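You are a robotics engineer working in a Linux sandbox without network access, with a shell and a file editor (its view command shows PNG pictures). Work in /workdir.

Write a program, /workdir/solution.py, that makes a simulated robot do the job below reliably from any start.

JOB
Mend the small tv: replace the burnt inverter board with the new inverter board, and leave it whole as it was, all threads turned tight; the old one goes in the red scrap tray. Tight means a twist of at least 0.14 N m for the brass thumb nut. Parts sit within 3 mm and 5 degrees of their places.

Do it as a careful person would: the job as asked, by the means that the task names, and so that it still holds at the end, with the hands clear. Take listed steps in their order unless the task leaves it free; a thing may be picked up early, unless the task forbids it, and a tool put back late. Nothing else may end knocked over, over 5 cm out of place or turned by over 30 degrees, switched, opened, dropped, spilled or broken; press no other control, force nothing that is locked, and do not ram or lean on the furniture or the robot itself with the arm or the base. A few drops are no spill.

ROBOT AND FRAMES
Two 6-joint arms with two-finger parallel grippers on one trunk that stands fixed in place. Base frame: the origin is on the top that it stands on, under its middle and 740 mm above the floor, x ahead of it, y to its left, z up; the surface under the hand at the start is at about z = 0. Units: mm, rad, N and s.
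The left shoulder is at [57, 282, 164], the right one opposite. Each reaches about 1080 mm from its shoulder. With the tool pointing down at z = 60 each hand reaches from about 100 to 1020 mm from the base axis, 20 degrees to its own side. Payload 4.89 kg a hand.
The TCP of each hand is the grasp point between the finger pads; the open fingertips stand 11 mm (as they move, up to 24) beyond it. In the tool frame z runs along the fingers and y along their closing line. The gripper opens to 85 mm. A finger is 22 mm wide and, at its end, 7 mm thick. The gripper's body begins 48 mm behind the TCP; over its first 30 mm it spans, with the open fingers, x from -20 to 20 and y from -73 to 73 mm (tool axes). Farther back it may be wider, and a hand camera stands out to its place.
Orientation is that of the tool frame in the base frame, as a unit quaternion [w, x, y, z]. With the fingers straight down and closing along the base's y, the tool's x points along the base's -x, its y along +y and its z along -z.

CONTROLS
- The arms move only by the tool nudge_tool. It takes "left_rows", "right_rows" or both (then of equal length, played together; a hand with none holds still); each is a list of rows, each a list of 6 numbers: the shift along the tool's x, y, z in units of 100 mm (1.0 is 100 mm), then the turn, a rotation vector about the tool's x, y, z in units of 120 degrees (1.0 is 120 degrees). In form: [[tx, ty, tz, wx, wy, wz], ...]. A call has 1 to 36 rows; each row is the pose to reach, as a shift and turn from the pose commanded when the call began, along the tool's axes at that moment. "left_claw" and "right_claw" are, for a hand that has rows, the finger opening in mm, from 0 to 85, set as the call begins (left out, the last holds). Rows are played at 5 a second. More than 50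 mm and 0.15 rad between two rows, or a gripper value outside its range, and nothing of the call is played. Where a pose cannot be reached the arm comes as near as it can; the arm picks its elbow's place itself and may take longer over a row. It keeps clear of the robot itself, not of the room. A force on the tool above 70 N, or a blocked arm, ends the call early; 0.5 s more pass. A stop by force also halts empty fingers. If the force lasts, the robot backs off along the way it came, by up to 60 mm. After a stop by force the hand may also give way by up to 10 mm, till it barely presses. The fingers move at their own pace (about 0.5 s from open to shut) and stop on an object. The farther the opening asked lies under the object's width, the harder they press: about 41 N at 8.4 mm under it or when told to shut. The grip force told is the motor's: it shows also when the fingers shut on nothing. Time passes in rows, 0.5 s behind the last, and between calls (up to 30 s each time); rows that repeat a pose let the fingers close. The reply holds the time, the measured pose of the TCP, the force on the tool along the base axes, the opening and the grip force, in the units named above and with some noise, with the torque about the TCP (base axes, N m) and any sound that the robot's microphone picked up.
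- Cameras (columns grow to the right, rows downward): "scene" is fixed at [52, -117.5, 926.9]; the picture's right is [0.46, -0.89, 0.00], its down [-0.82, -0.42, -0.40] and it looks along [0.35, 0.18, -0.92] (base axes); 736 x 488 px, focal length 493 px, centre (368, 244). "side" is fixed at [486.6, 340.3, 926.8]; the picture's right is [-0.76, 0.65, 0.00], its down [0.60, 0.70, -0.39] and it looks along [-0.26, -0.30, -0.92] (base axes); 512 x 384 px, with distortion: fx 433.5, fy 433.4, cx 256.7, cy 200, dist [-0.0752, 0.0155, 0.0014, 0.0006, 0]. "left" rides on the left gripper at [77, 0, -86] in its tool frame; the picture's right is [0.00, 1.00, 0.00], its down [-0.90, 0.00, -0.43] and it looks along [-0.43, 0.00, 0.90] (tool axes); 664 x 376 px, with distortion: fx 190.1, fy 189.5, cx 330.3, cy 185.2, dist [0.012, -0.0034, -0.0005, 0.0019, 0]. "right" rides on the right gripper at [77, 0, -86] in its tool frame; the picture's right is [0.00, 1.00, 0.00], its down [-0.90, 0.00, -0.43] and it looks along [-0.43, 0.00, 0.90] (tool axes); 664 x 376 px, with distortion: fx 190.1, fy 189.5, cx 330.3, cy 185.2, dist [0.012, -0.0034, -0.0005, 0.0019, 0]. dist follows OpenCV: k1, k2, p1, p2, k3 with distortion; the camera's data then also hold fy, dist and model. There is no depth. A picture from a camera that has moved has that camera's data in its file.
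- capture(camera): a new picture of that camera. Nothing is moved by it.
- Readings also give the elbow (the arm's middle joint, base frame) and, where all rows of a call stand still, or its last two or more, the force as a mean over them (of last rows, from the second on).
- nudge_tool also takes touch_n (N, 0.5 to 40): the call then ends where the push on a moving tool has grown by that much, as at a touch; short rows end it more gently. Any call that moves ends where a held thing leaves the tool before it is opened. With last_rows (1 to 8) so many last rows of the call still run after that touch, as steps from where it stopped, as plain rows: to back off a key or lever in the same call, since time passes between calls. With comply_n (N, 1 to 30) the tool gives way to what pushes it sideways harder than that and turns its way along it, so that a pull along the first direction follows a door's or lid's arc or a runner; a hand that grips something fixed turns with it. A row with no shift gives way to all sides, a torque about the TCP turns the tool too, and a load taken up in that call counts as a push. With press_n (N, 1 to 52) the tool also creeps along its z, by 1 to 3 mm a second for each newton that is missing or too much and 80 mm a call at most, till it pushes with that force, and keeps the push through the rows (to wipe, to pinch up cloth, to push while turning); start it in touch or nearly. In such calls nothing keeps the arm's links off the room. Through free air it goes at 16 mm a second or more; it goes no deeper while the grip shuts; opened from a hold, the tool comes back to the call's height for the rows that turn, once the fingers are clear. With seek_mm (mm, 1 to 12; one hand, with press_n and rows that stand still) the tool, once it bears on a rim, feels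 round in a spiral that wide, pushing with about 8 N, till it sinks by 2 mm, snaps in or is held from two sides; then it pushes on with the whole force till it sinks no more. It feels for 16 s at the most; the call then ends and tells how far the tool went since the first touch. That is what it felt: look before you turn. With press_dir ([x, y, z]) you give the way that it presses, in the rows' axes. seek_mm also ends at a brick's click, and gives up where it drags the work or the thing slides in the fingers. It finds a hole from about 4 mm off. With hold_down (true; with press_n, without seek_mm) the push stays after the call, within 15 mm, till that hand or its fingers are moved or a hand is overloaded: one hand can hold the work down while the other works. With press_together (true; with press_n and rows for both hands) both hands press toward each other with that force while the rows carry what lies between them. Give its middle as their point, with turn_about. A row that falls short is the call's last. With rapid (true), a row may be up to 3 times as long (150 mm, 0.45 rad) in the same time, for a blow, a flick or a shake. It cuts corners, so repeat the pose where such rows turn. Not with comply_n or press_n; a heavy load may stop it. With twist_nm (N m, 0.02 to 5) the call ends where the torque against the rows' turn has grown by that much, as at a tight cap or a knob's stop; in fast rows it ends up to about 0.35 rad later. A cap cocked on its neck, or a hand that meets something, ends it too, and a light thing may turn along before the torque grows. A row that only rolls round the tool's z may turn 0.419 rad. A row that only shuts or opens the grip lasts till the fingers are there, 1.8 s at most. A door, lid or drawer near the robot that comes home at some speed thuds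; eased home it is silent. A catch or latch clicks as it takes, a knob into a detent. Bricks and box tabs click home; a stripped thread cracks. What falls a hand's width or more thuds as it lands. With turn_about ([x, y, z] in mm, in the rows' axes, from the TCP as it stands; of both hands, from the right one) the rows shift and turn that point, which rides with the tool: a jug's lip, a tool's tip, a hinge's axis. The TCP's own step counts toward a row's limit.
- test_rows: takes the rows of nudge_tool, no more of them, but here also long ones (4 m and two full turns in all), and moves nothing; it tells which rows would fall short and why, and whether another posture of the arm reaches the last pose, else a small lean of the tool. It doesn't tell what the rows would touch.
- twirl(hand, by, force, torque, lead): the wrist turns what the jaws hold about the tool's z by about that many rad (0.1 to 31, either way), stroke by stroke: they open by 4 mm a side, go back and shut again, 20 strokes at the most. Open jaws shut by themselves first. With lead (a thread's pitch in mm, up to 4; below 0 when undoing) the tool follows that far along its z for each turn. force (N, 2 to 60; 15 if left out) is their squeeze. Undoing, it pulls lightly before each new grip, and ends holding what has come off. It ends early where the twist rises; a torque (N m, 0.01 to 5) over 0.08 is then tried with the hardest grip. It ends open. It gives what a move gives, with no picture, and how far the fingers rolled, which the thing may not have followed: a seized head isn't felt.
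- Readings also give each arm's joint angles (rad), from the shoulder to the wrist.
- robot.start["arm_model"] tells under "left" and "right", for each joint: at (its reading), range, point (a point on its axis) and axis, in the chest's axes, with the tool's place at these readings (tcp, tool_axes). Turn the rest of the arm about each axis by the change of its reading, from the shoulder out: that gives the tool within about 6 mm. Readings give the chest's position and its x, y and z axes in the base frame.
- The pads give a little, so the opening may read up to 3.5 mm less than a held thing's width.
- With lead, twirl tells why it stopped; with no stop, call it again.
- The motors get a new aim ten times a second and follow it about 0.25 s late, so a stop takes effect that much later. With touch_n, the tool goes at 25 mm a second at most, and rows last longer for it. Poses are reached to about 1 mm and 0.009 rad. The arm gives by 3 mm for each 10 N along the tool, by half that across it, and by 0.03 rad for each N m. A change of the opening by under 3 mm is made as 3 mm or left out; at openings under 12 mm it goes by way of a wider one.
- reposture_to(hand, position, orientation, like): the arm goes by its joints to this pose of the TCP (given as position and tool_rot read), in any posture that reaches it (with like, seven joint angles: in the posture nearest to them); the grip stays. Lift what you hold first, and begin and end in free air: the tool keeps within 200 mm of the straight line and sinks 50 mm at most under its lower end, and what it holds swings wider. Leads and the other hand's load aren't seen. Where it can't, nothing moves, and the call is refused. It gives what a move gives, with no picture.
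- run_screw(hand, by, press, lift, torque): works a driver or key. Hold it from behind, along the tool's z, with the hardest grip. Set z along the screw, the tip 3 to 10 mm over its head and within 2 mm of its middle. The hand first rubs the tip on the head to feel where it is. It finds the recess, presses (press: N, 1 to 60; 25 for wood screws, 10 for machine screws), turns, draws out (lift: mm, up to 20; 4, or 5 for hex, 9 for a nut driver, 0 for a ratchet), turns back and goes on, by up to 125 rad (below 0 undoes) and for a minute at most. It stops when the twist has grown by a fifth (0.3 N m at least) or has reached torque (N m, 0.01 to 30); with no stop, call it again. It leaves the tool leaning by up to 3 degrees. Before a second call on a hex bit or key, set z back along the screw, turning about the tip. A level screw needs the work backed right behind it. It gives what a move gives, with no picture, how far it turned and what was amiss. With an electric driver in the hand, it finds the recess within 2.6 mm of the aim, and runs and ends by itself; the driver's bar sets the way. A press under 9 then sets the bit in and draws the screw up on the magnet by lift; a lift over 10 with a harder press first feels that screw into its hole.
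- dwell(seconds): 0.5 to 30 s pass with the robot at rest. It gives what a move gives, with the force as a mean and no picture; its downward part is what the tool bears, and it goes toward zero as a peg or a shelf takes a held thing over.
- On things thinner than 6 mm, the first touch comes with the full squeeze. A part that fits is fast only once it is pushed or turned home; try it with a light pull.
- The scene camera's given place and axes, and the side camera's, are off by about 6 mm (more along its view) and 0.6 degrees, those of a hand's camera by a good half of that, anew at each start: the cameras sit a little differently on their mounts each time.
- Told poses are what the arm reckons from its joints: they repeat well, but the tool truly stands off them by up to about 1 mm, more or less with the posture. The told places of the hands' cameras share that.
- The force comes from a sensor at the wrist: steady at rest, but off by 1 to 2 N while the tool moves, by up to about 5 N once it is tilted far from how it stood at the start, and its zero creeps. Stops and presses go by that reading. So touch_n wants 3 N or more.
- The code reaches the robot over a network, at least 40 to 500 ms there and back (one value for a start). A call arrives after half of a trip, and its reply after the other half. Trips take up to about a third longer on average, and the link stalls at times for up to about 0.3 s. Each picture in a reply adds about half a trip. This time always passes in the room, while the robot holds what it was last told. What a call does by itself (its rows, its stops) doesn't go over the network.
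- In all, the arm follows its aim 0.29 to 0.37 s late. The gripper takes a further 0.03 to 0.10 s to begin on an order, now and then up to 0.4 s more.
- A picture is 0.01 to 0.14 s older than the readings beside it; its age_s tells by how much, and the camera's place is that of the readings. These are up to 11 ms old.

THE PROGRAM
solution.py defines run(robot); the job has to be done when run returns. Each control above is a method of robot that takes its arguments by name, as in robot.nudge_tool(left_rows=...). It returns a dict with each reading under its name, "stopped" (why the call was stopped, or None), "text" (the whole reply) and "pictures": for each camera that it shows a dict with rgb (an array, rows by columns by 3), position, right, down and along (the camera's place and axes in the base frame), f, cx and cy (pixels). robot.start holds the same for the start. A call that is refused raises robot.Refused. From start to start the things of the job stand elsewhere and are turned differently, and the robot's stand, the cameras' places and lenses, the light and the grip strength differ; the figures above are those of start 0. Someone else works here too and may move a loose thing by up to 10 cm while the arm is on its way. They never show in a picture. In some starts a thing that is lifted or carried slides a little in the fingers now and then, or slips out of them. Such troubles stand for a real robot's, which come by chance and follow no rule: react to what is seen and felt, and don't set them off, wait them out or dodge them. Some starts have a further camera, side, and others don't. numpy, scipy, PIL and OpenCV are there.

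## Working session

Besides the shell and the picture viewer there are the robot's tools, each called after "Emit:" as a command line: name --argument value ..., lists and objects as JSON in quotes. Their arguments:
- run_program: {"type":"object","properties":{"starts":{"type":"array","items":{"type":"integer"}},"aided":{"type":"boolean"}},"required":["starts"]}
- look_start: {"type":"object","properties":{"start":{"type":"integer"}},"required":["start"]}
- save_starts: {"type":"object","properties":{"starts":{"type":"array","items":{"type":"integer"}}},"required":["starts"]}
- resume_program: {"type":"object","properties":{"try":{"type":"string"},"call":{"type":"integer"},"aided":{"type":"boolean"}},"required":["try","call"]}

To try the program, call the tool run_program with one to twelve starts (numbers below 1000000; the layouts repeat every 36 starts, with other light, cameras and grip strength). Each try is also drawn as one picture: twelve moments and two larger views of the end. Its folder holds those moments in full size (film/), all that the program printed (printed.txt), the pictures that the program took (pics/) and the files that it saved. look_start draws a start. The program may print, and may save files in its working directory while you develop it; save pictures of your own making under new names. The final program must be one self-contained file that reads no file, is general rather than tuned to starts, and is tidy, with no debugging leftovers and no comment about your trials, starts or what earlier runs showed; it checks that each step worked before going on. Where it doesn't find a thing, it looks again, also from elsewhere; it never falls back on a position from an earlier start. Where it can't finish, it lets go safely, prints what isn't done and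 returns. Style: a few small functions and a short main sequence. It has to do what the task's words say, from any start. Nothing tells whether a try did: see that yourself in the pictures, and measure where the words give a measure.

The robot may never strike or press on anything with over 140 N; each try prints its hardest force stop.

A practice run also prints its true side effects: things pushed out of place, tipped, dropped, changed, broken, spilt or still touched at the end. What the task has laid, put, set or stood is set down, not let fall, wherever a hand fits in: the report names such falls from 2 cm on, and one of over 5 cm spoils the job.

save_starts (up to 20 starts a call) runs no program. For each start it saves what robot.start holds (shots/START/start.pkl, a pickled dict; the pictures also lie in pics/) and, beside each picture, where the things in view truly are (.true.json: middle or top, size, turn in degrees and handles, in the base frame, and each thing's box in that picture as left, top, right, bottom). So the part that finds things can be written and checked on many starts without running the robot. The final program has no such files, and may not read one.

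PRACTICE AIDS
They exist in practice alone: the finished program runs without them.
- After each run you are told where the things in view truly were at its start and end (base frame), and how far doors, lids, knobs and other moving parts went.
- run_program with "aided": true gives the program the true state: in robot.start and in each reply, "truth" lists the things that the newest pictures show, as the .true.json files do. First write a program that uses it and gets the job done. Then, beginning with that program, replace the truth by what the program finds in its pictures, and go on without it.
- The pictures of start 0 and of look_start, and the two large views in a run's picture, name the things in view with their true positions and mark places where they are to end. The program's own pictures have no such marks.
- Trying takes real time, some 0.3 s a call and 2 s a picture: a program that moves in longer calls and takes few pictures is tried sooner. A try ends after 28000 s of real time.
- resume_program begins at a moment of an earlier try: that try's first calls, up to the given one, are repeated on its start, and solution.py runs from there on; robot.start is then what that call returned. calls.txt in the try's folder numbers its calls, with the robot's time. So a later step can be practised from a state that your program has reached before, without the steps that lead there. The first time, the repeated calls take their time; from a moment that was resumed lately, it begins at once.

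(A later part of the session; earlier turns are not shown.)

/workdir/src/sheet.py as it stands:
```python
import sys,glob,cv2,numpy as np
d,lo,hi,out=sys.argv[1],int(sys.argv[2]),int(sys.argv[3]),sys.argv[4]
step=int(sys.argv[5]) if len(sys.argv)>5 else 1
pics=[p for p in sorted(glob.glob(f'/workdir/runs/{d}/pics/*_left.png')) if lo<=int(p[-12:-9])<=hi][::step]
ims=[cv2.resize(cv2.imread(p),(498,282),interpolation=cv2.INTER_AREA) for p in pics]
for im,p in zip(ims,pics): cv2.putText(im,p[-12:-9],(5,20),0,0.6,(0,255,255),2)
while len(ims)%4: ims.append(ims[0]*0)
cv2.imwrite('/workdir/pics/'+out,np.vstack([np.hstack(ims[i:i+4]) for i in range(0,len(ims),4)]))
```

View /workdir/pics/s341.png

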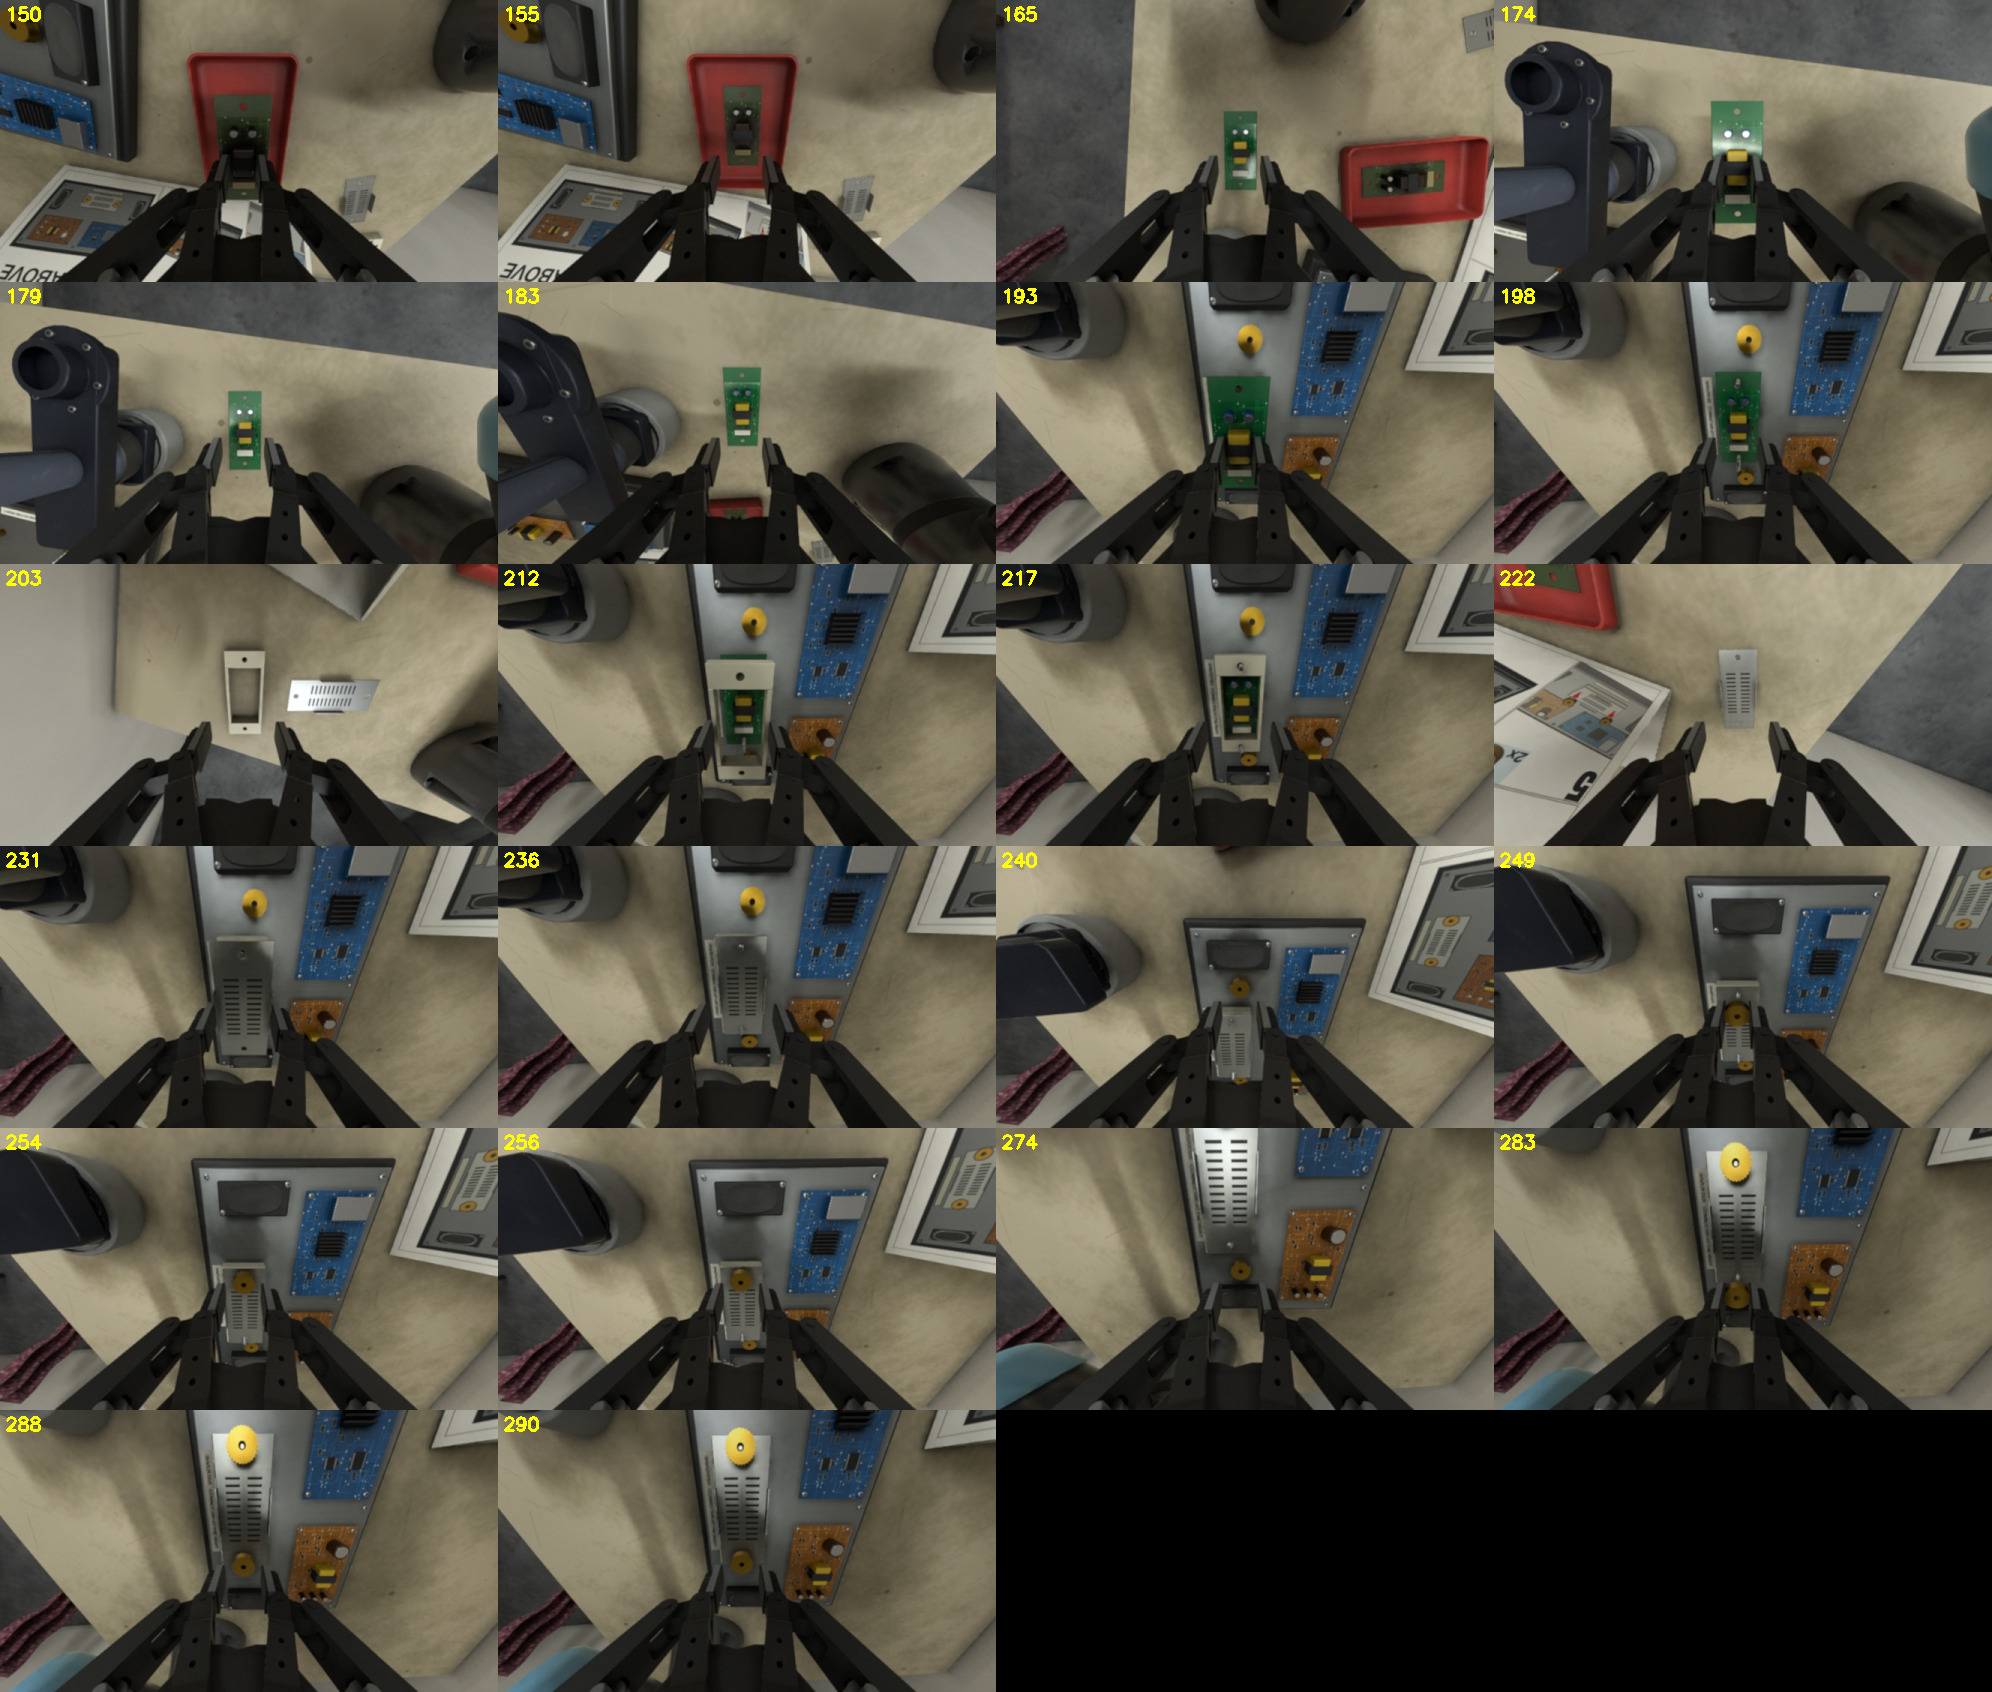

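```bash
cd /workdir/src; python3 sheet.py 047_start340 150 225 s340.png 1
```

```text
(no output)
```

View /workdir/pics/s340.png

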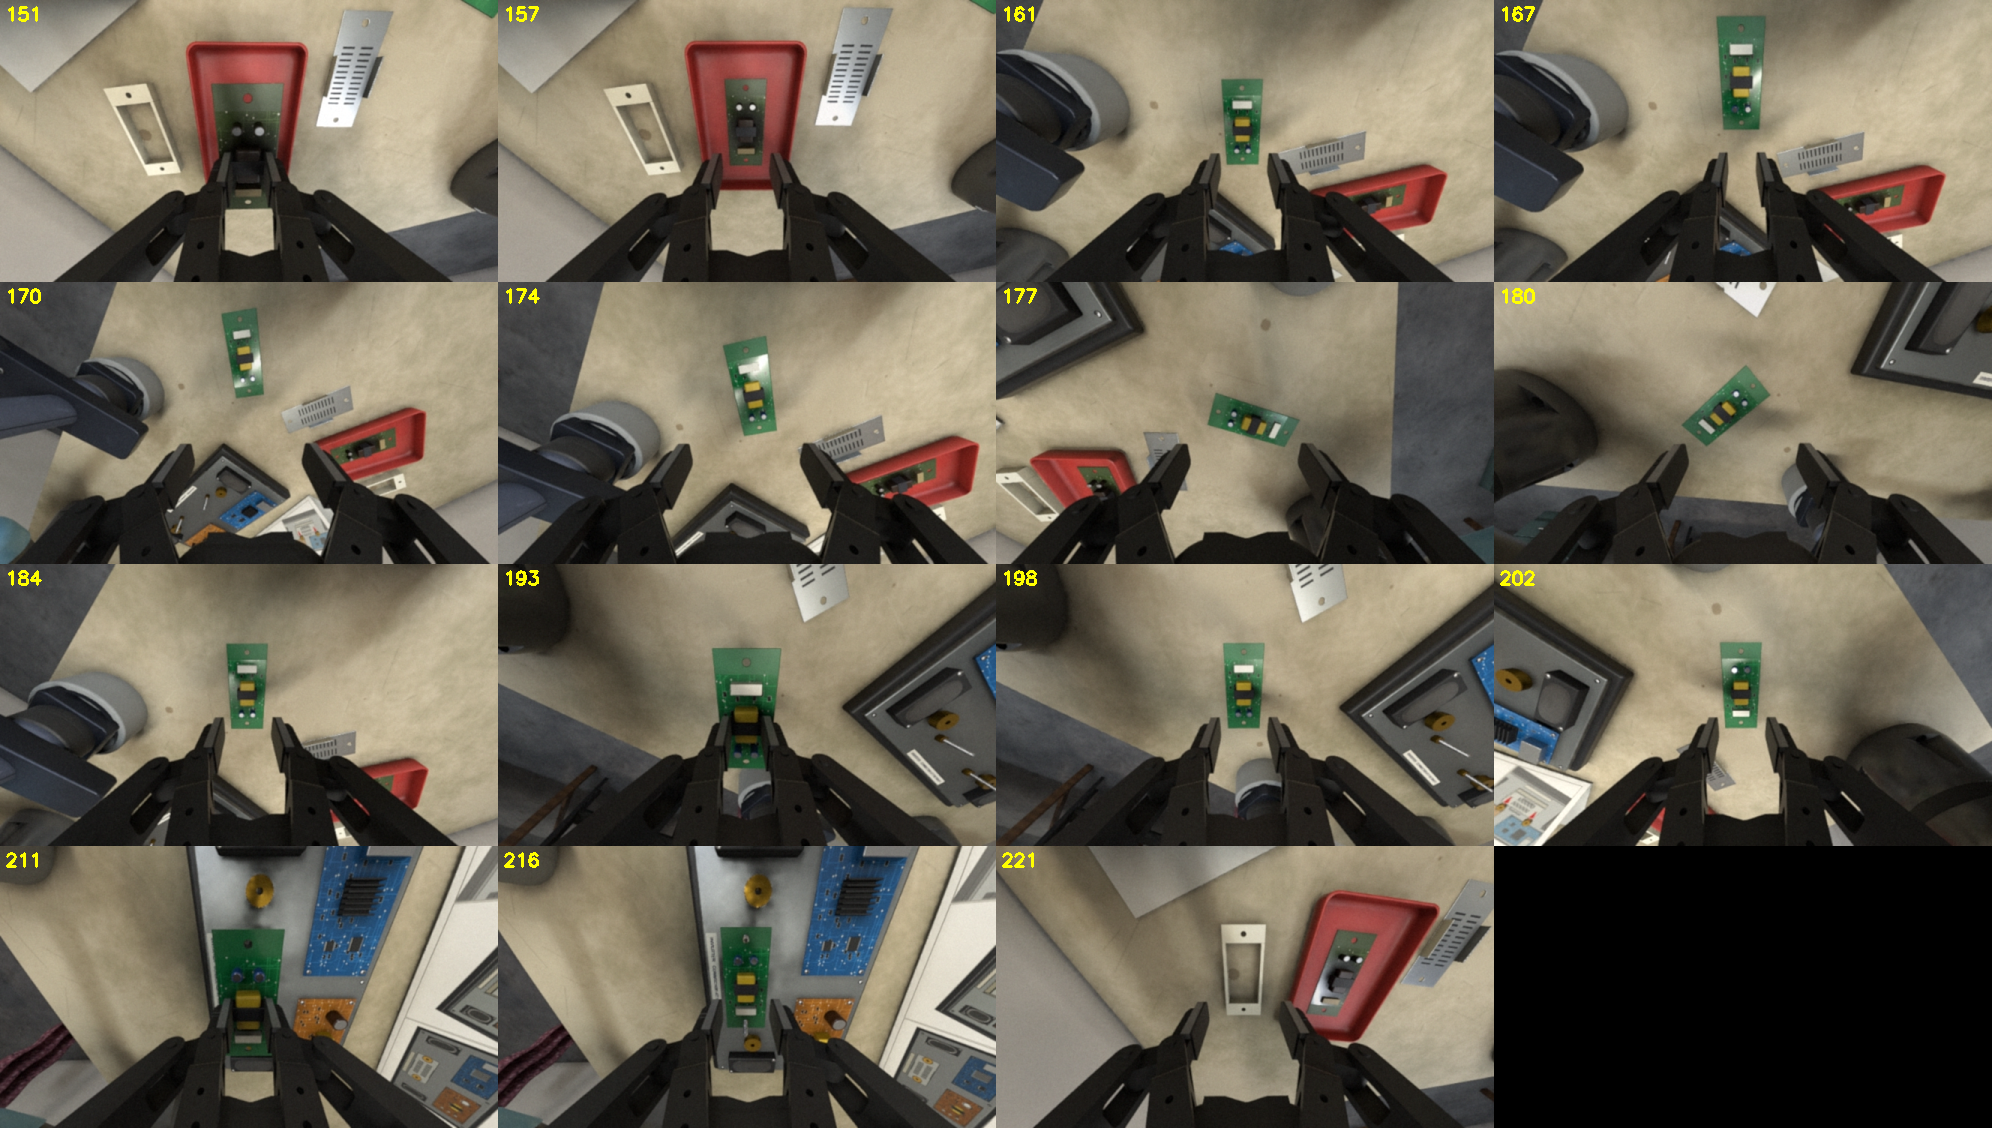

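Emit:
run_program --starts '[342,343,344,345,346,347,348,349,350,351,352,353]'

```text
start 342: the program ran to its end; ended at 1210 s after 276 calls; force stops 0; side effects: none; picture: runs/048_start342/film.png
truly, at the start (base frame, mm): small television middle [203.0, -155.0, 32.0], turned -100.0 degrees; new inverter board middle [42.0, 199.0, 7.0], turned -169.0 degrees; insulating frame middle [154.0, -147.0, 46.0], turned -100.0 degrees; steel cover middle [154.0, -147.0, 59.0], turned -100.0 degrees; brass thumb nut middle [163.0, -96.0, 61.0], turned -100.0 degrees; brass thumb nut middle [145.0, -198.0, 61.0], turned -100.0 degrees; red scrap tray top [258.0, 249.0, 4.0], turned -101.0 degrees; leaflet middle [488.0, 25.0, 133.0], turned -99.0 degrees
truly, at the end (base frame, mm): small television middle [202.0, -154.0, 32.0], turned -100.0 degrees; new inverter board middle [152.0, -145.0, 44.0], turned -100.0 degrees; insulating frame middle [152.0, -145.0, 46.0], turned -100.0 degrees; steel cover middle [153.0, -145.0, 59.0], turned -100.0 degrees; brass thumb nut middle [162.0, -94.0, 61.0], turned -137.0 degrees; brass thumb nut middle [143.0, -196.0, 61.0], turned 39.0 degrees; burnt inverter board middle [258.0, 249.0, 11.0], turned -101.0 degrees; red scrap tray top [258.0, 249.0, 4.0], turned -101.0 degrees; leaflet middle [488.0, 25.0, 133.0], turned -99.0 degrees
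The TV is mended.

start 343: the program ran to its end; ended at 1114 s after 247 calls; force stops 0; side effects: none; picture: runs/048_start343/film.png
truly, at the start (base frame, mm): small television middle [280.0, -165.0, 32.0], turned -127.0 degrees; new inverter board middle [129.0, 153.0, 7.0], turned -51.0 degrees; insulating frame middle [240.0, -135.0, 46.0], turned -127.0 degrees; steel cover middle [240.0, -135.0, 59.0], turned -127.0 degrees; brass thumb nut middle [271.0, -93.0, 61.0], turned -127.0 degrees; brass thumb nut middle [209.0, -177.0, 61.0], turned -127.0 degrees; burnt inverter board middle [240.0, -135.0, 44.0], turned -127.0 degrees; red scrap tray top [434.0, 232.0, 4.0], turned -91.0 degrees; leaflet middle [623.0, -118.0, 133.0], turned -89.0 degrees; red scrap tray middle [434.0, 232.0, 13.0], turned -91.0 degrees
truly, at the end (base frame, mm): small television middle [278.0, -163.0, 32.0], turned -127.0 degrees; new inverter board middle [239.0, -133.0, 44.0], turned -127.0 degrees; insulating frame middle [238.0, -133.0, 46.0], turned -127.0 degrees; steel cover middle [238.0, -133.0, 59.0], turned -127.0 degrees; brass thumb nut middle [269.0, -91.0, 61.0], turned -163.0 degrees; brass thumb nut middle [207.0, -174.0, 61.0], turned -167.0 degrees; burnt inverter board middle [435.0, 232.0, 11.0], turned 89.0 degrees; red scrap tray top [434.0, 232.0, 4.0], turned -91.0 degrees; leaflet middle [623.0, -118.0, 133.0], turned -89.0 degrees
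The TV is mended.

start 344: the program ran to its end; ended at 1212 s after 291 calls; force stops 0; side effects: none; picture: runs/048_start344/film.png
truly, at the start (base frame, mm): small television middle [294.0, 19.0, 32.0], turned -29.0 degrees; new inverter board middle [187.0, 432.0, 7.0], turned 52.0 degrees; insulating frame middle [270.0, -25.0, 46.0], turned -29.0 degrees; steel cover middle [270.0, -25.0, 59.0], turned -29.0 degrees; brass thumb nut middle [224.0, 0.0, 61.0], turned -29.0 degrees; brass thumb nut middle [315.0, -50.0, 61.0], turned -29.0 degrees; burnt inverter board middle [270.0, -25.0, 44.0], turned -29.0 degrees; red scrap tray top [416.0, 415.0, 4.0], turned -97.0 degrees; red scrap tray middle [416.0, 415.0, 13.0], turned -97.0 degrees; leaflet middle [623.0, 101.0, 133.0], turned -87.0 degrees
truly, at the end (base frame, mm): small television middle [293.0, 20.0, 32.0], turned -30.0 degrees; new inverter board middle [268.0, -24.0, 44.0], turned -30.0 degrees; insulating frame middle [268.0, -24.0, 46.0], turned -30.0 degrees; steel cover middle [268.0, -23.0, 59.0], turned -30.0 degrees; brass thumb nut middle [223.0, 2.0, 61.0], turned -67.0 degrees; brass thumb nut middle [313.0, -49.0, 61.0], turned -71.0 degrees; burnt inverter board middle [416.0, 415.0, 11.0], turned 83.0 degrees; red scrap tray top [416.0, 415.0, 4.0], turned -97.0 degrees; leaflet middle [623.0, 101.0, 133.0], turned -87.0 degrees
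The TV is mended.

start 345: the program ran to its end; ended at 1273 s after 297 calls; force stops 0; side effects: none; picture: runs/048_start345/film.png
truly, at the start (base frame, mm): small television middle [263.0, -116.0, 32.0], turned -44.0 degrees; new inverter board middle [144.0, 291.0, 7.0], turned 6.0 degrees; insulating frame middle [229.0, -152.0, 46.0], turned -44.0 degrees; steel cover middle [229.0, -152.0, 59.0], turned -44.0 degrees; brass thumb nut middle [191.0, -116.0, 61.0], turned -44.0 degrees; brass thumb nut middle [266.0, -188.0, 61.0], turned -44.0 degrees; burnt inverter board middle [229.0, -152.0, 44.0], turned -44.0 degrees; red scrap tray top [424.0, 225.0, 4.0], turned -89.0 degrees; leaflet middle [604.0, 16.0, 133.0], turned -90.0 degrees; red scrap tray middle [424.0, 225.0, 13.0], turned -89.0 degrees
truly, at the end (base frame, mm): small television middle [263.0, -114.0, 32.0], turned -44.0 degrees; new inverter board middle [228.0, -150.0, 44.0], turned -44.0 degrees; insulating frame middle [228.0, -150.0, 46.0], turned -44.0 degrees; steel cover middle [228.0, -149.0, 59.0], turned -44.0 degrees; brass thumb nut middle [190.0, -114.0, 61.0], turned -82.0 degrees; brass thumb nut middle [265.0, -186.0, 61.0], turned -128.0 degrees; burnt inverter board middle [424.0, 225.0, 11.0], turned 91.0 degrees; red scrap tray top [424.0, 225.0, 4.0], turned -89.0 degrees; leaflet middle [604.0, 16.0, 133.0], turned -90.0 degrees
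The TV is mended.

start 346: the program ran to its end; ended at 1161 s after 250 calls; force stops 0; side effects: none; picture: runs/048_start346/film.png
truly, at the start (base frame, mm): small television middle [252.0, -180.0, 32.0], turned -106.0 degrees; new inverter board middle [116.0, 146.0, 7.0], turned 95.0 degrees; insulating frame middle [204.0, -167.0, 46.0], turned -106.0 degrees; steel cover middle [204.0, -167.0, 59.0], turned -106.0 degrees; brass thumb nut middle [218.0, -117.0, 61.0], turned -106.0 degrees; brass thumb nut middle [189.0, -217.0, 61.0], turned -106.0 degrees; red scrap tray top [366.0, 147.0, 4.0], turned -72.0 degrees; leaflet middle [568.0, -15.0, 133.0], turned -90.0 degrees; red scrap tray middle [366.0, 147.0, 13.0], turned -72.0 degrees
truly, at the end (base frame, mm): small television middle [249.0, -178.0, 32.0], turned -106.0 degrees; new inverter board middle [201.0, -165.0, 44.0], turned -106.0 degrees; insulating frame middle [201.0, -164.0, 46.0], turned -106.0 degrees; steel cover middle [200.0, -164.0, 59.0], turned -106.0 degrees; brass thumb nut middle [215.0, -114.0, 61.0], turned 159.0 degrees; brass thumb nut middle [186.0, -214.0, 61.0], turned -162.0 degrees; burnt inverter board middle [366.0, 148.0, 11.0], turned 107.0 degrees; red scrap tray top [366.0, 147.0, 4.0], turned -72.0 degrees
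The TV is mended.

start 347: the program ran to its end; ended at 1130 s after 272 calls; force stops 0; side effects: none; picture: runs/048_start347/film.png
truly, at the start (base frame, mm): small television middle [291.0, 40.0, 32.0], turned -98.0 degrees; new inverter board middle [145.0, 284.0, 7.0], turned -12.0 degrees; insulating frame middle [241.0, 47.0, 46.0], turned -98.0 degrees; steel cover middle [241.0, 47.0, 59.0], turned -98.0 degrees; brass thumb nut middle [249.0, 99.0, 61.0], turned -98.0 degrees; brass thumb nut middle [234.0, -4.0, 61.0], turned -98.0 degrees; burnt inverter board middle [241.0, 47.0, 44.0], turned -98.0 degrees; red scrap tray top [322.0, 456.0, 4.0], turned -63.0 degrees; leaflet middle [577.0, 34.0, 133.0], turned -94.0 degrees; red scrap tray middle [322.0, 456.0, 13.0], turned -63.0 degrees
truly, at the end (base frame, mm): small television middle [287.0, 43.0, 32.0], turned -98.0 degrees; new inverter board middle [238.0, 49.0, 44.0], turned -98.0 degrees; insulating frame middle [239.0, 50.0, 46.0], turned -98.0 degrees; steel cover middle [238.0, 50.0, 59.0], turned -98.0 degrees; brass thumb nut middle [245.0, 101.0, 61.0], turned -140.0 degrees; brass thumb nut middle [230.0, -2.0, 61.0], turned -138.0 degrees; burnt inverter board middle [322.0, 456.0, 11.0], turned 117.0 degrees; red scrap tray top [322.0, 456.0, 4.0], turned -63.0 degrees; leaflet middle [577.0, 34.0, 133.0], turned -94.0 degrees
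The TV is mended.

start 348: the program ran to its end; ended at 1207 s after 247 calls; force stops 0; side effects: none; picture: runs/048_start348/film.png
truly, at the start (base frame, mm): small television middle [240.0, -89.0, 32.0], turned -87.0 degrees; new inverter board middle [44.0, 85.0, 7.0], turned 180.0 degrees; insulating frame middle [190.0, -92.0, 46.0], turned -87.0 degrees; steel cover middle [190.0, -92.0, 59.0], turned -87.0 degrees; brass thumb nut middle [187.0, -40.0, 61.0], turned -87.0 degrees; brass thumb nut middle [193.0, -144.0, 61.0], turned -87.0 degrees; red scrap tray top [331.0, 243.0, 4.0], turned -96.0 degrees; leaflet middle [586.0, 10.0, 133.0], turned -99.0 degrees; red scrap tray middle [331.0, 243.0, 13.0], turned -96.0 degrees
truly, at the end (base frame, mm): small television middle [238.0, -87.0, 32.0], turned -87.0 degrees; insulating frame middle [189.0, -91.0, 46.0], turned -87.0 degrees; steel cover middle [188.0, -90.0, 59.0], turned -87.0 degrees; brass thumb nut middle [185.0, -38.0, 61.0], turned 55.0 degrees; brass thumb nut middle [191.0, -142.0, 61.0], turned 51.0 degrees; burnt inverter board middle [331.0, 242.0, 11.0], turned -96.0 degrees; red scrap tray top [331.0, 243.0, 4.0], turned -96.0 degrees; leaflet middle [586.0, 10.0, 133.0], turned -99.0 degrees
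The TV is mended.

start 349: the program ran to its end; ended at 1264 s after 278 calls; force stops 0; side effects: none; picture: runs/048_start349/film.png
truly, at the start (base frame, mm): small television middle [245.0, -128.0, 32.0], turned -90.0 degrees; new inverter board middle [170.0, 206.0, 7.0], turned -167.0 degrees; insulating frame middle [195.0, -128.0, 46.0], turned -90.0 degrees; steel cover middle [195.0, -128.0, 59.0], turned -90.0 degrees; brass thumb nut middle [195.0, -76.0, 61.0], turned -90.0 degrees; brass thumb nut middle [194.0, -180.0, 61.0], turned -90.0 degrees; red scrap tray top [392.0, 251.0, 4.0], turned -92.0 degrees; leaflet middle [578.0, -54.0, 133.0], turned -90.0 degrees; red scrap tray middle [392.0, 251.0, 13.0], turned -92.0 degrees
truly, at the end (base frame, mm): small television middle [243.0, -126.0, 32.0], turned -91.0 degrees; new inverter board middle [194.0, -125.0, 44.0], turned -91.0 degrees; insulating frame middle [194.0, -125.0, 46.0], turned -91.0 degrees; steel cover middle [193.0, -125.0, 59.0], turned -91.0 degrees; brass thumb nut middle [194.0, -73.0, 61.0], turned 52.0 degrees; brass thumb nut middle [192.0, -177.0, 61.0], turned 49.0 degrees; burnt inverter board middle [392.0, 251.0, 11.0], turned 88.0 degrees; red scrap tray top [392.0, 251.0, 4.0], turned -92.0 degrees; leaflet middle [578.0, -54.0, 133.0], turned -90.0 degrees
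The TV is mended.

start 350: the program ran to its end; ended at 1197 s after 270 calls; force stops 0; side effects: none; picture: runs/048_start350/film.png
truly, at the start (base frame, mm): small television middle [286.0, -115.0, 32.0], turned -138.0 degrees; new inverter board middle [94.0, 189.0, 7.0], turned 106.0 degrees; insulating frame middle [253.0, -78.0, 46.0], turned -138.0 degrees; steel cover middle [253.0, -78.0, 59.0], turned -138.0 degrees; brass thumb nut middle [292.0, -43.0, 61.0], turned -138.0 degrees; brass thumb nut middle [214.0, -113.0, 61.0], turned -138.0 degrees; burnt inverter board middle [253.0, -78.0, 44.0], turned -138.0 degrees; red scrap tray top [364.0, 286.0, 4.0], turned -124.0 degrees; leaflet middle [605.0, -28.0, 133.0], turned -93.0 degrees; red scrap tray middle [364.0, 286.0, 13.0], turned -124.0 degrees
truly, at the end (base frame, mm): small television middle [284.0, -114.0, 32.0], turned -138.0 degrees; new inverter board middle [251.0, -78.0, 44.0], turned -138.0 degrees; insulating frame middle [251.0, -77.0, 46.0], turned -138.0 degrees; steel cover middle [251.0, -76.0, 59.0], turned -138.0 degrees; brass thumb nut middle [290.0, -42.0, 61.0], turned -173.0 degrees; brass thumb nut middle [212.0, -111.0, 61.0], turned -179.0 degrees; burnt inverter board middle [365.0, 286.0, 11.0], turned 56.0 degrees; red scrap tray top [364.0, 286.0, 4.0], turned -124.0 degrees; leaflet middle [605.0, -28.0, 133.0], turned -93.0 degrees
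The TV is mended.

start 351: the program ran to its end; ended at 1246 s after 271 calls; force stops 0; side effects: none; picture: runs/048_start351/film.png
truly, at the start (base frame, mm): small television middle [291.0, -171.0, 32.0], turned -60.0 degrees; new inverter board middle [235.0, 118.0, 7.0], turned 156.0 degrees; insulating frame middle [248.0, -196.0, 46.0], turned -60.0 degrees; steel cover middle [248.0, -196.0, 59.0], turned -60.0 degrees; brass thumb nut middle [222.0, -150.0, 61.0], turned -60.0 degrees; brass thumb nut middle [274.0, -241.0, 61.0], turned -60.0 degrees; red scrap tray top [290.0, 353.0, 4.0], turned -116.0 degrees; leaflet middle [611.0, -74.0, 133.0], turned -93.0 degrees
truly, at the end (base frame, mm): small television middle [290.0, -170.0, 32.0], turned -60.0 degrees; new inverter board middle [247.0, -195.0, 44.0], turned -60.0 degrees; insulating frame middle [247.0, -194.0, 46.0], turned -60.0 degrees; steel cover middle [247.0, -195.0, 59.0], turned -61.0 degrees; brass thumb nut middle [221.0, -149.0, 61.0], turned -95.0 degrees; brass thumb nut middle [273.0, -240.0, 61.0], turned -100.0 degrees; burnt inverter board middle [311.0, 344.0, 11.0], turned -116.0 degrees; red scrap tray top [290.0, 353.0, 4.0], turned -116.0 degrees; leaflet middle [611.0, -74.0, 133.0], turned -93.0 degrees
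The TV is mended.

start 352: the program ran to its end; ended at 1242 s after 322 calls; force stops 0; side effects: none; picture: runs/048_start352/film.png
truly, at the start (base frame, mm): small television middle [290.0, -168.0, 32.0], turned -130.0 degrees; new inverter board middle [161.0, 253.0, 7.0], turned 131.0 degrees; insulating frame middle [251.0, -136.0, 46.0], turned -130.0 degrees; steel cover middle [251.0, -136.0, 59.0], turned -130.0 degrees; brass thumb nut middle [284.0, -96.0, 61.0], turned -130.0 degrees; brass thumb nut middle [218.0, -176.0, 61.0], turned -130.0 degrees; burnt inverter board middle [251.0, -136.0, 44.0], turned -130.0 degrees; red scrap tray top [514.0, 210.0, 4.0], turned -106.0 degrees; leaflet middle [619.0, -136.0, 133.0], turned -89.0 degrees; red scrap tray middle [514.0, 210.0, 13.0], turned -106.0 degrees
truly, at the end (base frame, mm): small television middle [287.0, -166.0, 32.0], turned -130.0 degrees; new inverter board middle [248.0, -134.0, 44.0], turned -130.0 degrees; insulating frame middle [248.0, -134.0, 46.0], turned -130.0 degrees; steel cover middle [249.0, -134.0, 59.0], turned -130.0 degrees; brass thumb nut middle [282.0, -94.0, 61.0], turned -166.0 degrees; brass thumb nut middle [215.0, -173.0, 61.0], turned -171.0 degrees; burnt inverter board middle [514.0, 210.0, 11.0], turned -105.0 degrees; red scrap tray top [514.0, 210.0, 4.0], turned -106.0 degrees; leaflet middle [619.0, -136.0, 133.0], turned -89.0 degrees
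The TV is mended.

start 353: the program ran to its end; ended at 1201 s after 249 calls; force stops 0; side effects: none; picture: runs/048_start353/film.png
truly, at the start (base frame, mm): small television middle [269.0, -226.0, 32.0], turned -84.0 degrees; new inverter board middle [164.0, 79.0, 7.0], turned 50.0 degrees; insulating frame middle [219.0, -232.0, 46.0], turned -84.0 degrees; steel cover middle [219.0, -232.0, 59.0], turned -84.0 degrees; brass thumb nut middle [214.0, -180.0, 61.0], turned -84.0 degrees; brass thumb nut middle [225.0, -283.0, 61.0], turned -84.0 degrees; burnt inverter board middle [219.0, -232.0, 44.0], turned -84.0 degrees; red scrap tray top [421.0, 243.0, 4.0], turned -79.0 degrees; leaflet middle [538.0, -108.0, 133.0], turned -93.0 degrees; red scrap tray middle [421.0, 243.0, 13.0], turned -79.0 degrees
truly, at the end (base frame, mm): small television middle [268.0, -224.0, 32.0], turned -84.0 degrees; new inverter board middle [218.0, -230.0, 44.0], turned -84.0 degrees; insulating frame middle [218.0, -230.0, 46.0], turned -84.0 degrees; steel cover middle [219.0, -229.0, 59.0], turned -84.0 degrees; brass thumb nut middle [213.0, -178.0, 61.0], turned 17.0 degrees; brass thumb nut middle [224.0, -281.0, 61.0], turned -126.0 degrees; burnt inverter board middle [422.0, 242.0, 11.0], turned -79.0 degrees; red scrap tray top [421.0, 243.0, 4.0], turned -79.0 degrees; leaflet middle [538.0, -108.0, 133.0], turned -93.0 degrees
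The TV is mended.
```

```bash
cd /workdir/runs; for d in 048_start*; do echo -n "$d "; awk '{printf "%s", substr($4,1,2)=="tw"?"W":substr($4,1,1)}' $d/calls.txt | sed 's/t//g'; echo; done; cd ../src; python3 sheet.py 048_start348 140 300 s348.png 2; cmp ../solution.py ../runs/048_start353/solution.py && echo same
```

```text
048_start342 nnnnncncncnncncncncncncncncnnnWnWnWnnncnnnncncnnnWnWnWnnncnnnncncnnnnncnnnncncnnnnnncnnnncncnnnnnncnnnncncnnnnncnnnncncnnnnnncnnnncncnnnnnncnnnncncnnnnncnnnncncnnnnncnncnnnncncnnnWnWnWnnnnncnnnnncnnnncncnnnWnWnWnnnnn
048_start343 nnnnncncncnncncncncncncncncnnnWnWnWnnncnnnncncnnnWnWnWnnncnnnncncnnnnncnnnncncnnnnncnnnncncnnnnnncnnnncncnnnnncnnnncncnnnnncnnnncncnnnnncnnnncncnnnnncnnnncncnnnWnWnWnnnnncnnnnncnnnncncnnnWnWnWnnnnn
048_start344 nnnnncncncnncncncncncncncncnnnWnWnWnnncnnnncncncnnnWnWnWnnncnnnncncnnnnncnnnncncnnnnncnnnncncnnnnnncnnnncncnnnnncnnnncncnnnnnncnnnncncnnnnncnnnncncnnnnncnnnncncnnnnncnncnnnncncnnnWnWnWnnnnncnnnnncnnnncncnnnWnWnWnnnnn
048_start345 nnnnncncncnncncncncncncncncnnnWnWnWnnncnnnncncncnnnWnWnWnnncnnnncncnnnnncnnnncncnnnnncnnnncncnnnnnncnnnncncnnnnncnnnncncnnnnncnnnncncnnnnncnnnncncnnnnncncncncncncnnnnncnnnncncnnnnncnnnncncnnnWnWnWnnnnncnnnnncnnnncncnnnWnWnWnnnnn
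048_start346 nnnnncncncnncncncncncncncncnnnWnWnWnnncnnnncncnnnWnWnWnnncnnnncncncnnnnncnnnncncnnnnncnnnncncnnnnnncnnnncncnnnnncnnnncncnnnnncnnnncncnnnnncnnnncncnnnnncnnnncncnnnWnWnWnnnnncnnnnncnnnncncnnnWnWnWnnnnn
048_start347 nnnnncncncnncncncncncncncncnnnWnWnWnnncnnnncncnnnWnWnWnnncnnnncncnnnnncnnnncncnnnnncnnnncncnnnnnncnnnncncnnnnncnnnncncnnnnnncnnnncncnnnnncnnnncncnnnnncnnnncncnnnnncnnnncncnnnWnWnWnnnnncnnnnncnnnncncnnnWnWnWnnnnn
048_start348 nnnnncncncnncncncncncncncncnnnWnWnWnnncnnnncncnnnWnWnWnnncnnnncncnnnnncnnnncncnnnnncnnnncncnnnnnncnnnncncnnnnncnnnncncnnnnncnnnncncnnnnncnnnncncnnnnncnnnncncnnnWnWnWnnnnncnnnnncnnnncncnnnWnWnWnnnnn
048_start349 nnnnncncncnncncncncncncncncnnnWnWnWnnncnnnncncnnnWnWnWnnncnnnncncncnnnnncnnnncncnnnnnncnnnncncnnnnnncnnnncncnnnnncnnnncncnnnnncnnnncncnnnnnncnnnncncnnnnncnnnncncnnnnncnncnnnncncnnnWnWnWnnnnncnnnnncnnnncncnnnWnWnWnnnnn
048_start350 nnnnncncncnncncncncncncncncnnnWnWnWnnncnnnncncnnnWnWnWnnncnnnncncnnnnncnnnncncnnnnncnnnncncnnnnnncnnnncncnnnnncnnnncncnnnnncnnnncncnnnnncnnnncncnnnnncnnnncncnnnnncnnnncncnnnWnWnWnnnnncnnnnncnnnncncnnnWnWnWnnnnn
048_start351 nnnnncncncnncncncncncncncncnnnWnWnWnnncnnnncncncnnnWnWnWnnncnnnncncnnnnncnnnncncnnnnncnnnncncnnnnnncnnnncncnnnnncnnnncncnnnnncnnnncncnnnnncnnnncncnnnnncnnnncncnnnnncnnnncncnnnWnWnWnnnnncnnnnncnnnncncnnnWnWnWnnnnn
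048_start352 nnnnncncncnncncncncncncncncnnnWnWnWnnncnnnncncnnnWnWnWnnncnnnncncnnnnncnnnncncnnnnncnnnncncnnnnnncnnnncncnnnnncnnnncncnnnnnnncncncncncncnnnnnnncncncncncncnnnnncnnnncncnnnnncnnnncncnnnnncnnnncncnnnnncnnnncncnnnWnWnWnnnnncnnnnncnnnncncnnnWnWnWnnnnn
048_start353 nnnnncncncnncncncncncncncncnnnWnWnWnnncnnnncncnnnWnWnWnnncnnnncncnnnnncnnnncncnnnnnncnnnncncnnnnnncnnnncncnnnnncnnnncncnnnnnncnnnncncnnnnncnnnncncnnnnncnnnncncnnnWnWnWnnnnncnnnnncnnnncncnnnWnWnWnnnnn
same
```

View /workdir/pics/s348.png

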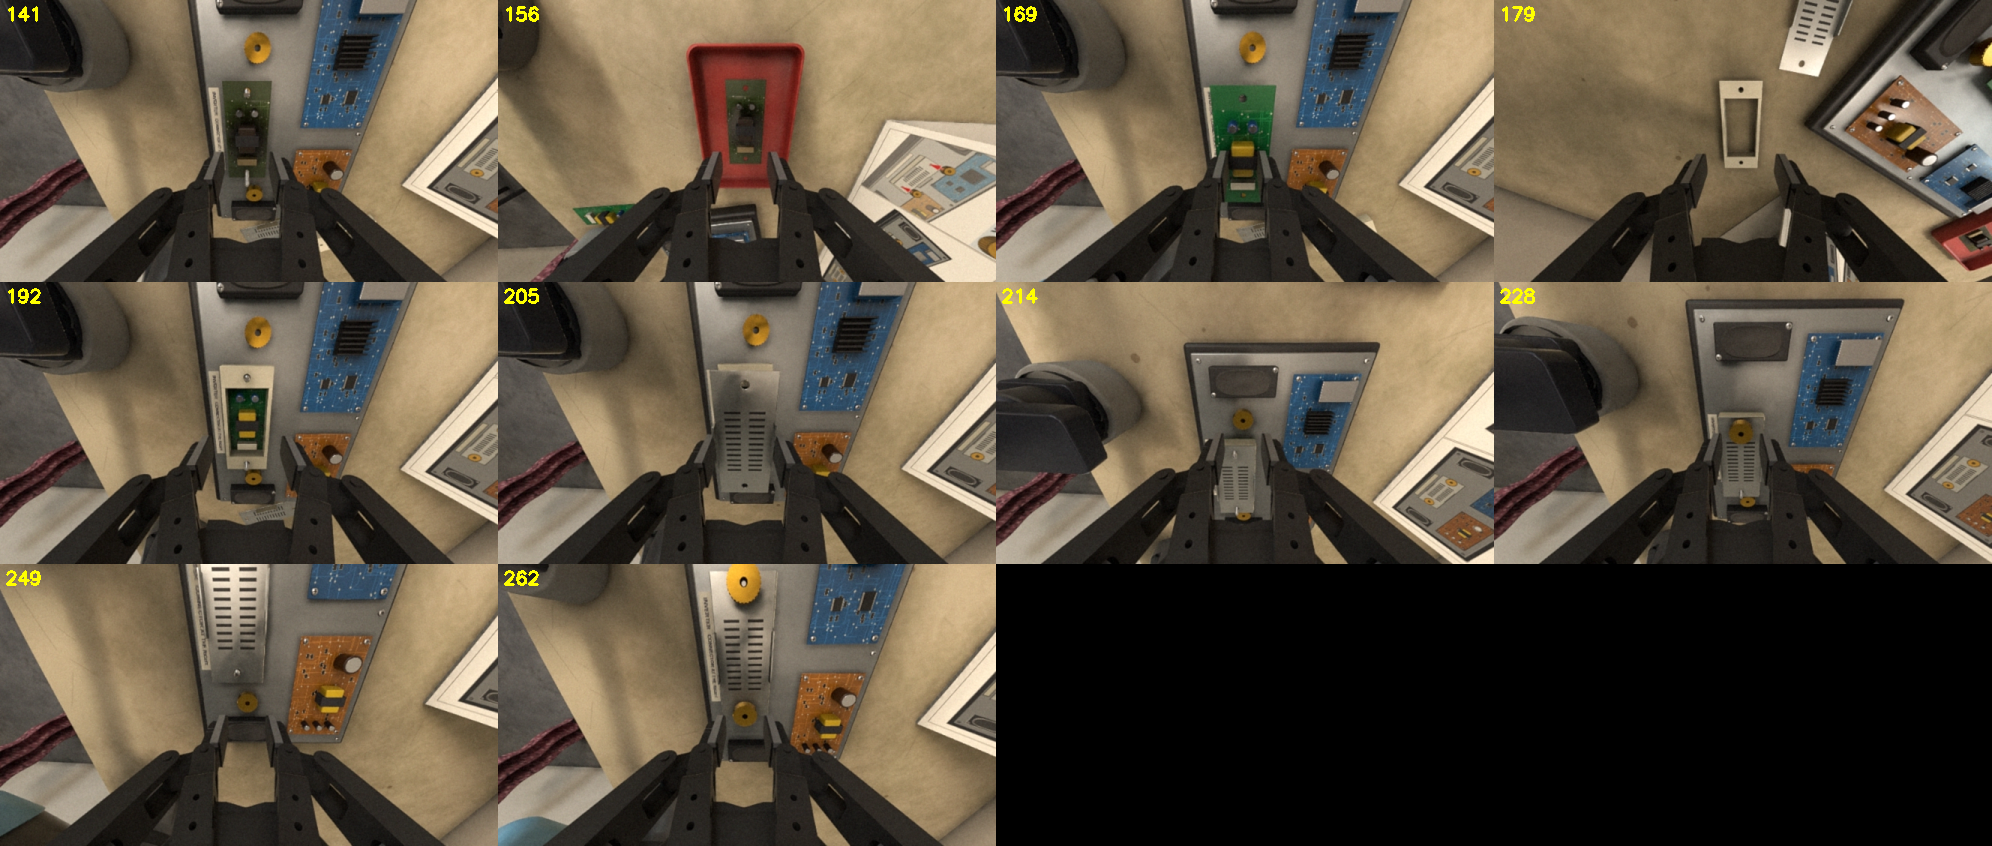

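```bash
cd /workdir/src; python3 sheet.py 048_start352 172 262 s352.png 1; python3 sheet.py 048_start345 215 275 s345.png 1; sed -n 160,230p ../runs/048_start352/calls.txt | awk '{printf "%s:%s:%s ", $1,$2,substr($4,1,2)}'
```

```text
160:634.0:ca 161:635.9:nu 162:640.8:nu 163:641.9:nu 164:646.8:nu 165:646.9:te 166:647.0:te 167:647.6:nu 168:648.7:nu 169:649.6:nu 170:649.7:ca 171:650.8:te 172:654.0:nu 173:654.1:ca 174:662.4:te 175:665.6:nu 176:665.7:ca 177:665.9:te 178:669.8:nu 179:669.9:ca 180:670.1:te 181:677.0:nu 182:677.1:ca 183:689.9:te 184:690.0:te 185:695.9:nu 186:696.0:ca 187:697.7:nu 188:702.6:nu 189:703.7:nu 190:708.5:nu 191:708.7:te 192:708.8:te 193:709.9:nu 194:710.8:nu 195:712.1:nu 196:712.2:ca 197:713.3:te 198:716.4:nu 199:716.5:ca 200:724.7:te 201:727.9:nu 202:728.0:ca 203:728.1:te 204:732.0:nu 205:732.1:ca 206:732.3:te 207:739.2:nu 208:739.3:ca 209:751.8:te 210:751.9:te 211:757.8:nu 212:757.9:ca 213:759.7:nu 214:764.6:nu 215:765.7:nu 216:770.6:nu 217:770.7:te 218:770.8:te 219:776.9:nu 220:777.0:ca 221:779.1:nu 222:782.5:nu 223:783.5:nu 224:785.0:nu 225:785.1:ca 226:787.0:te 227:787.1:te 228:796.4:nu 229:796.5:ca 230:798.2:nu 
```

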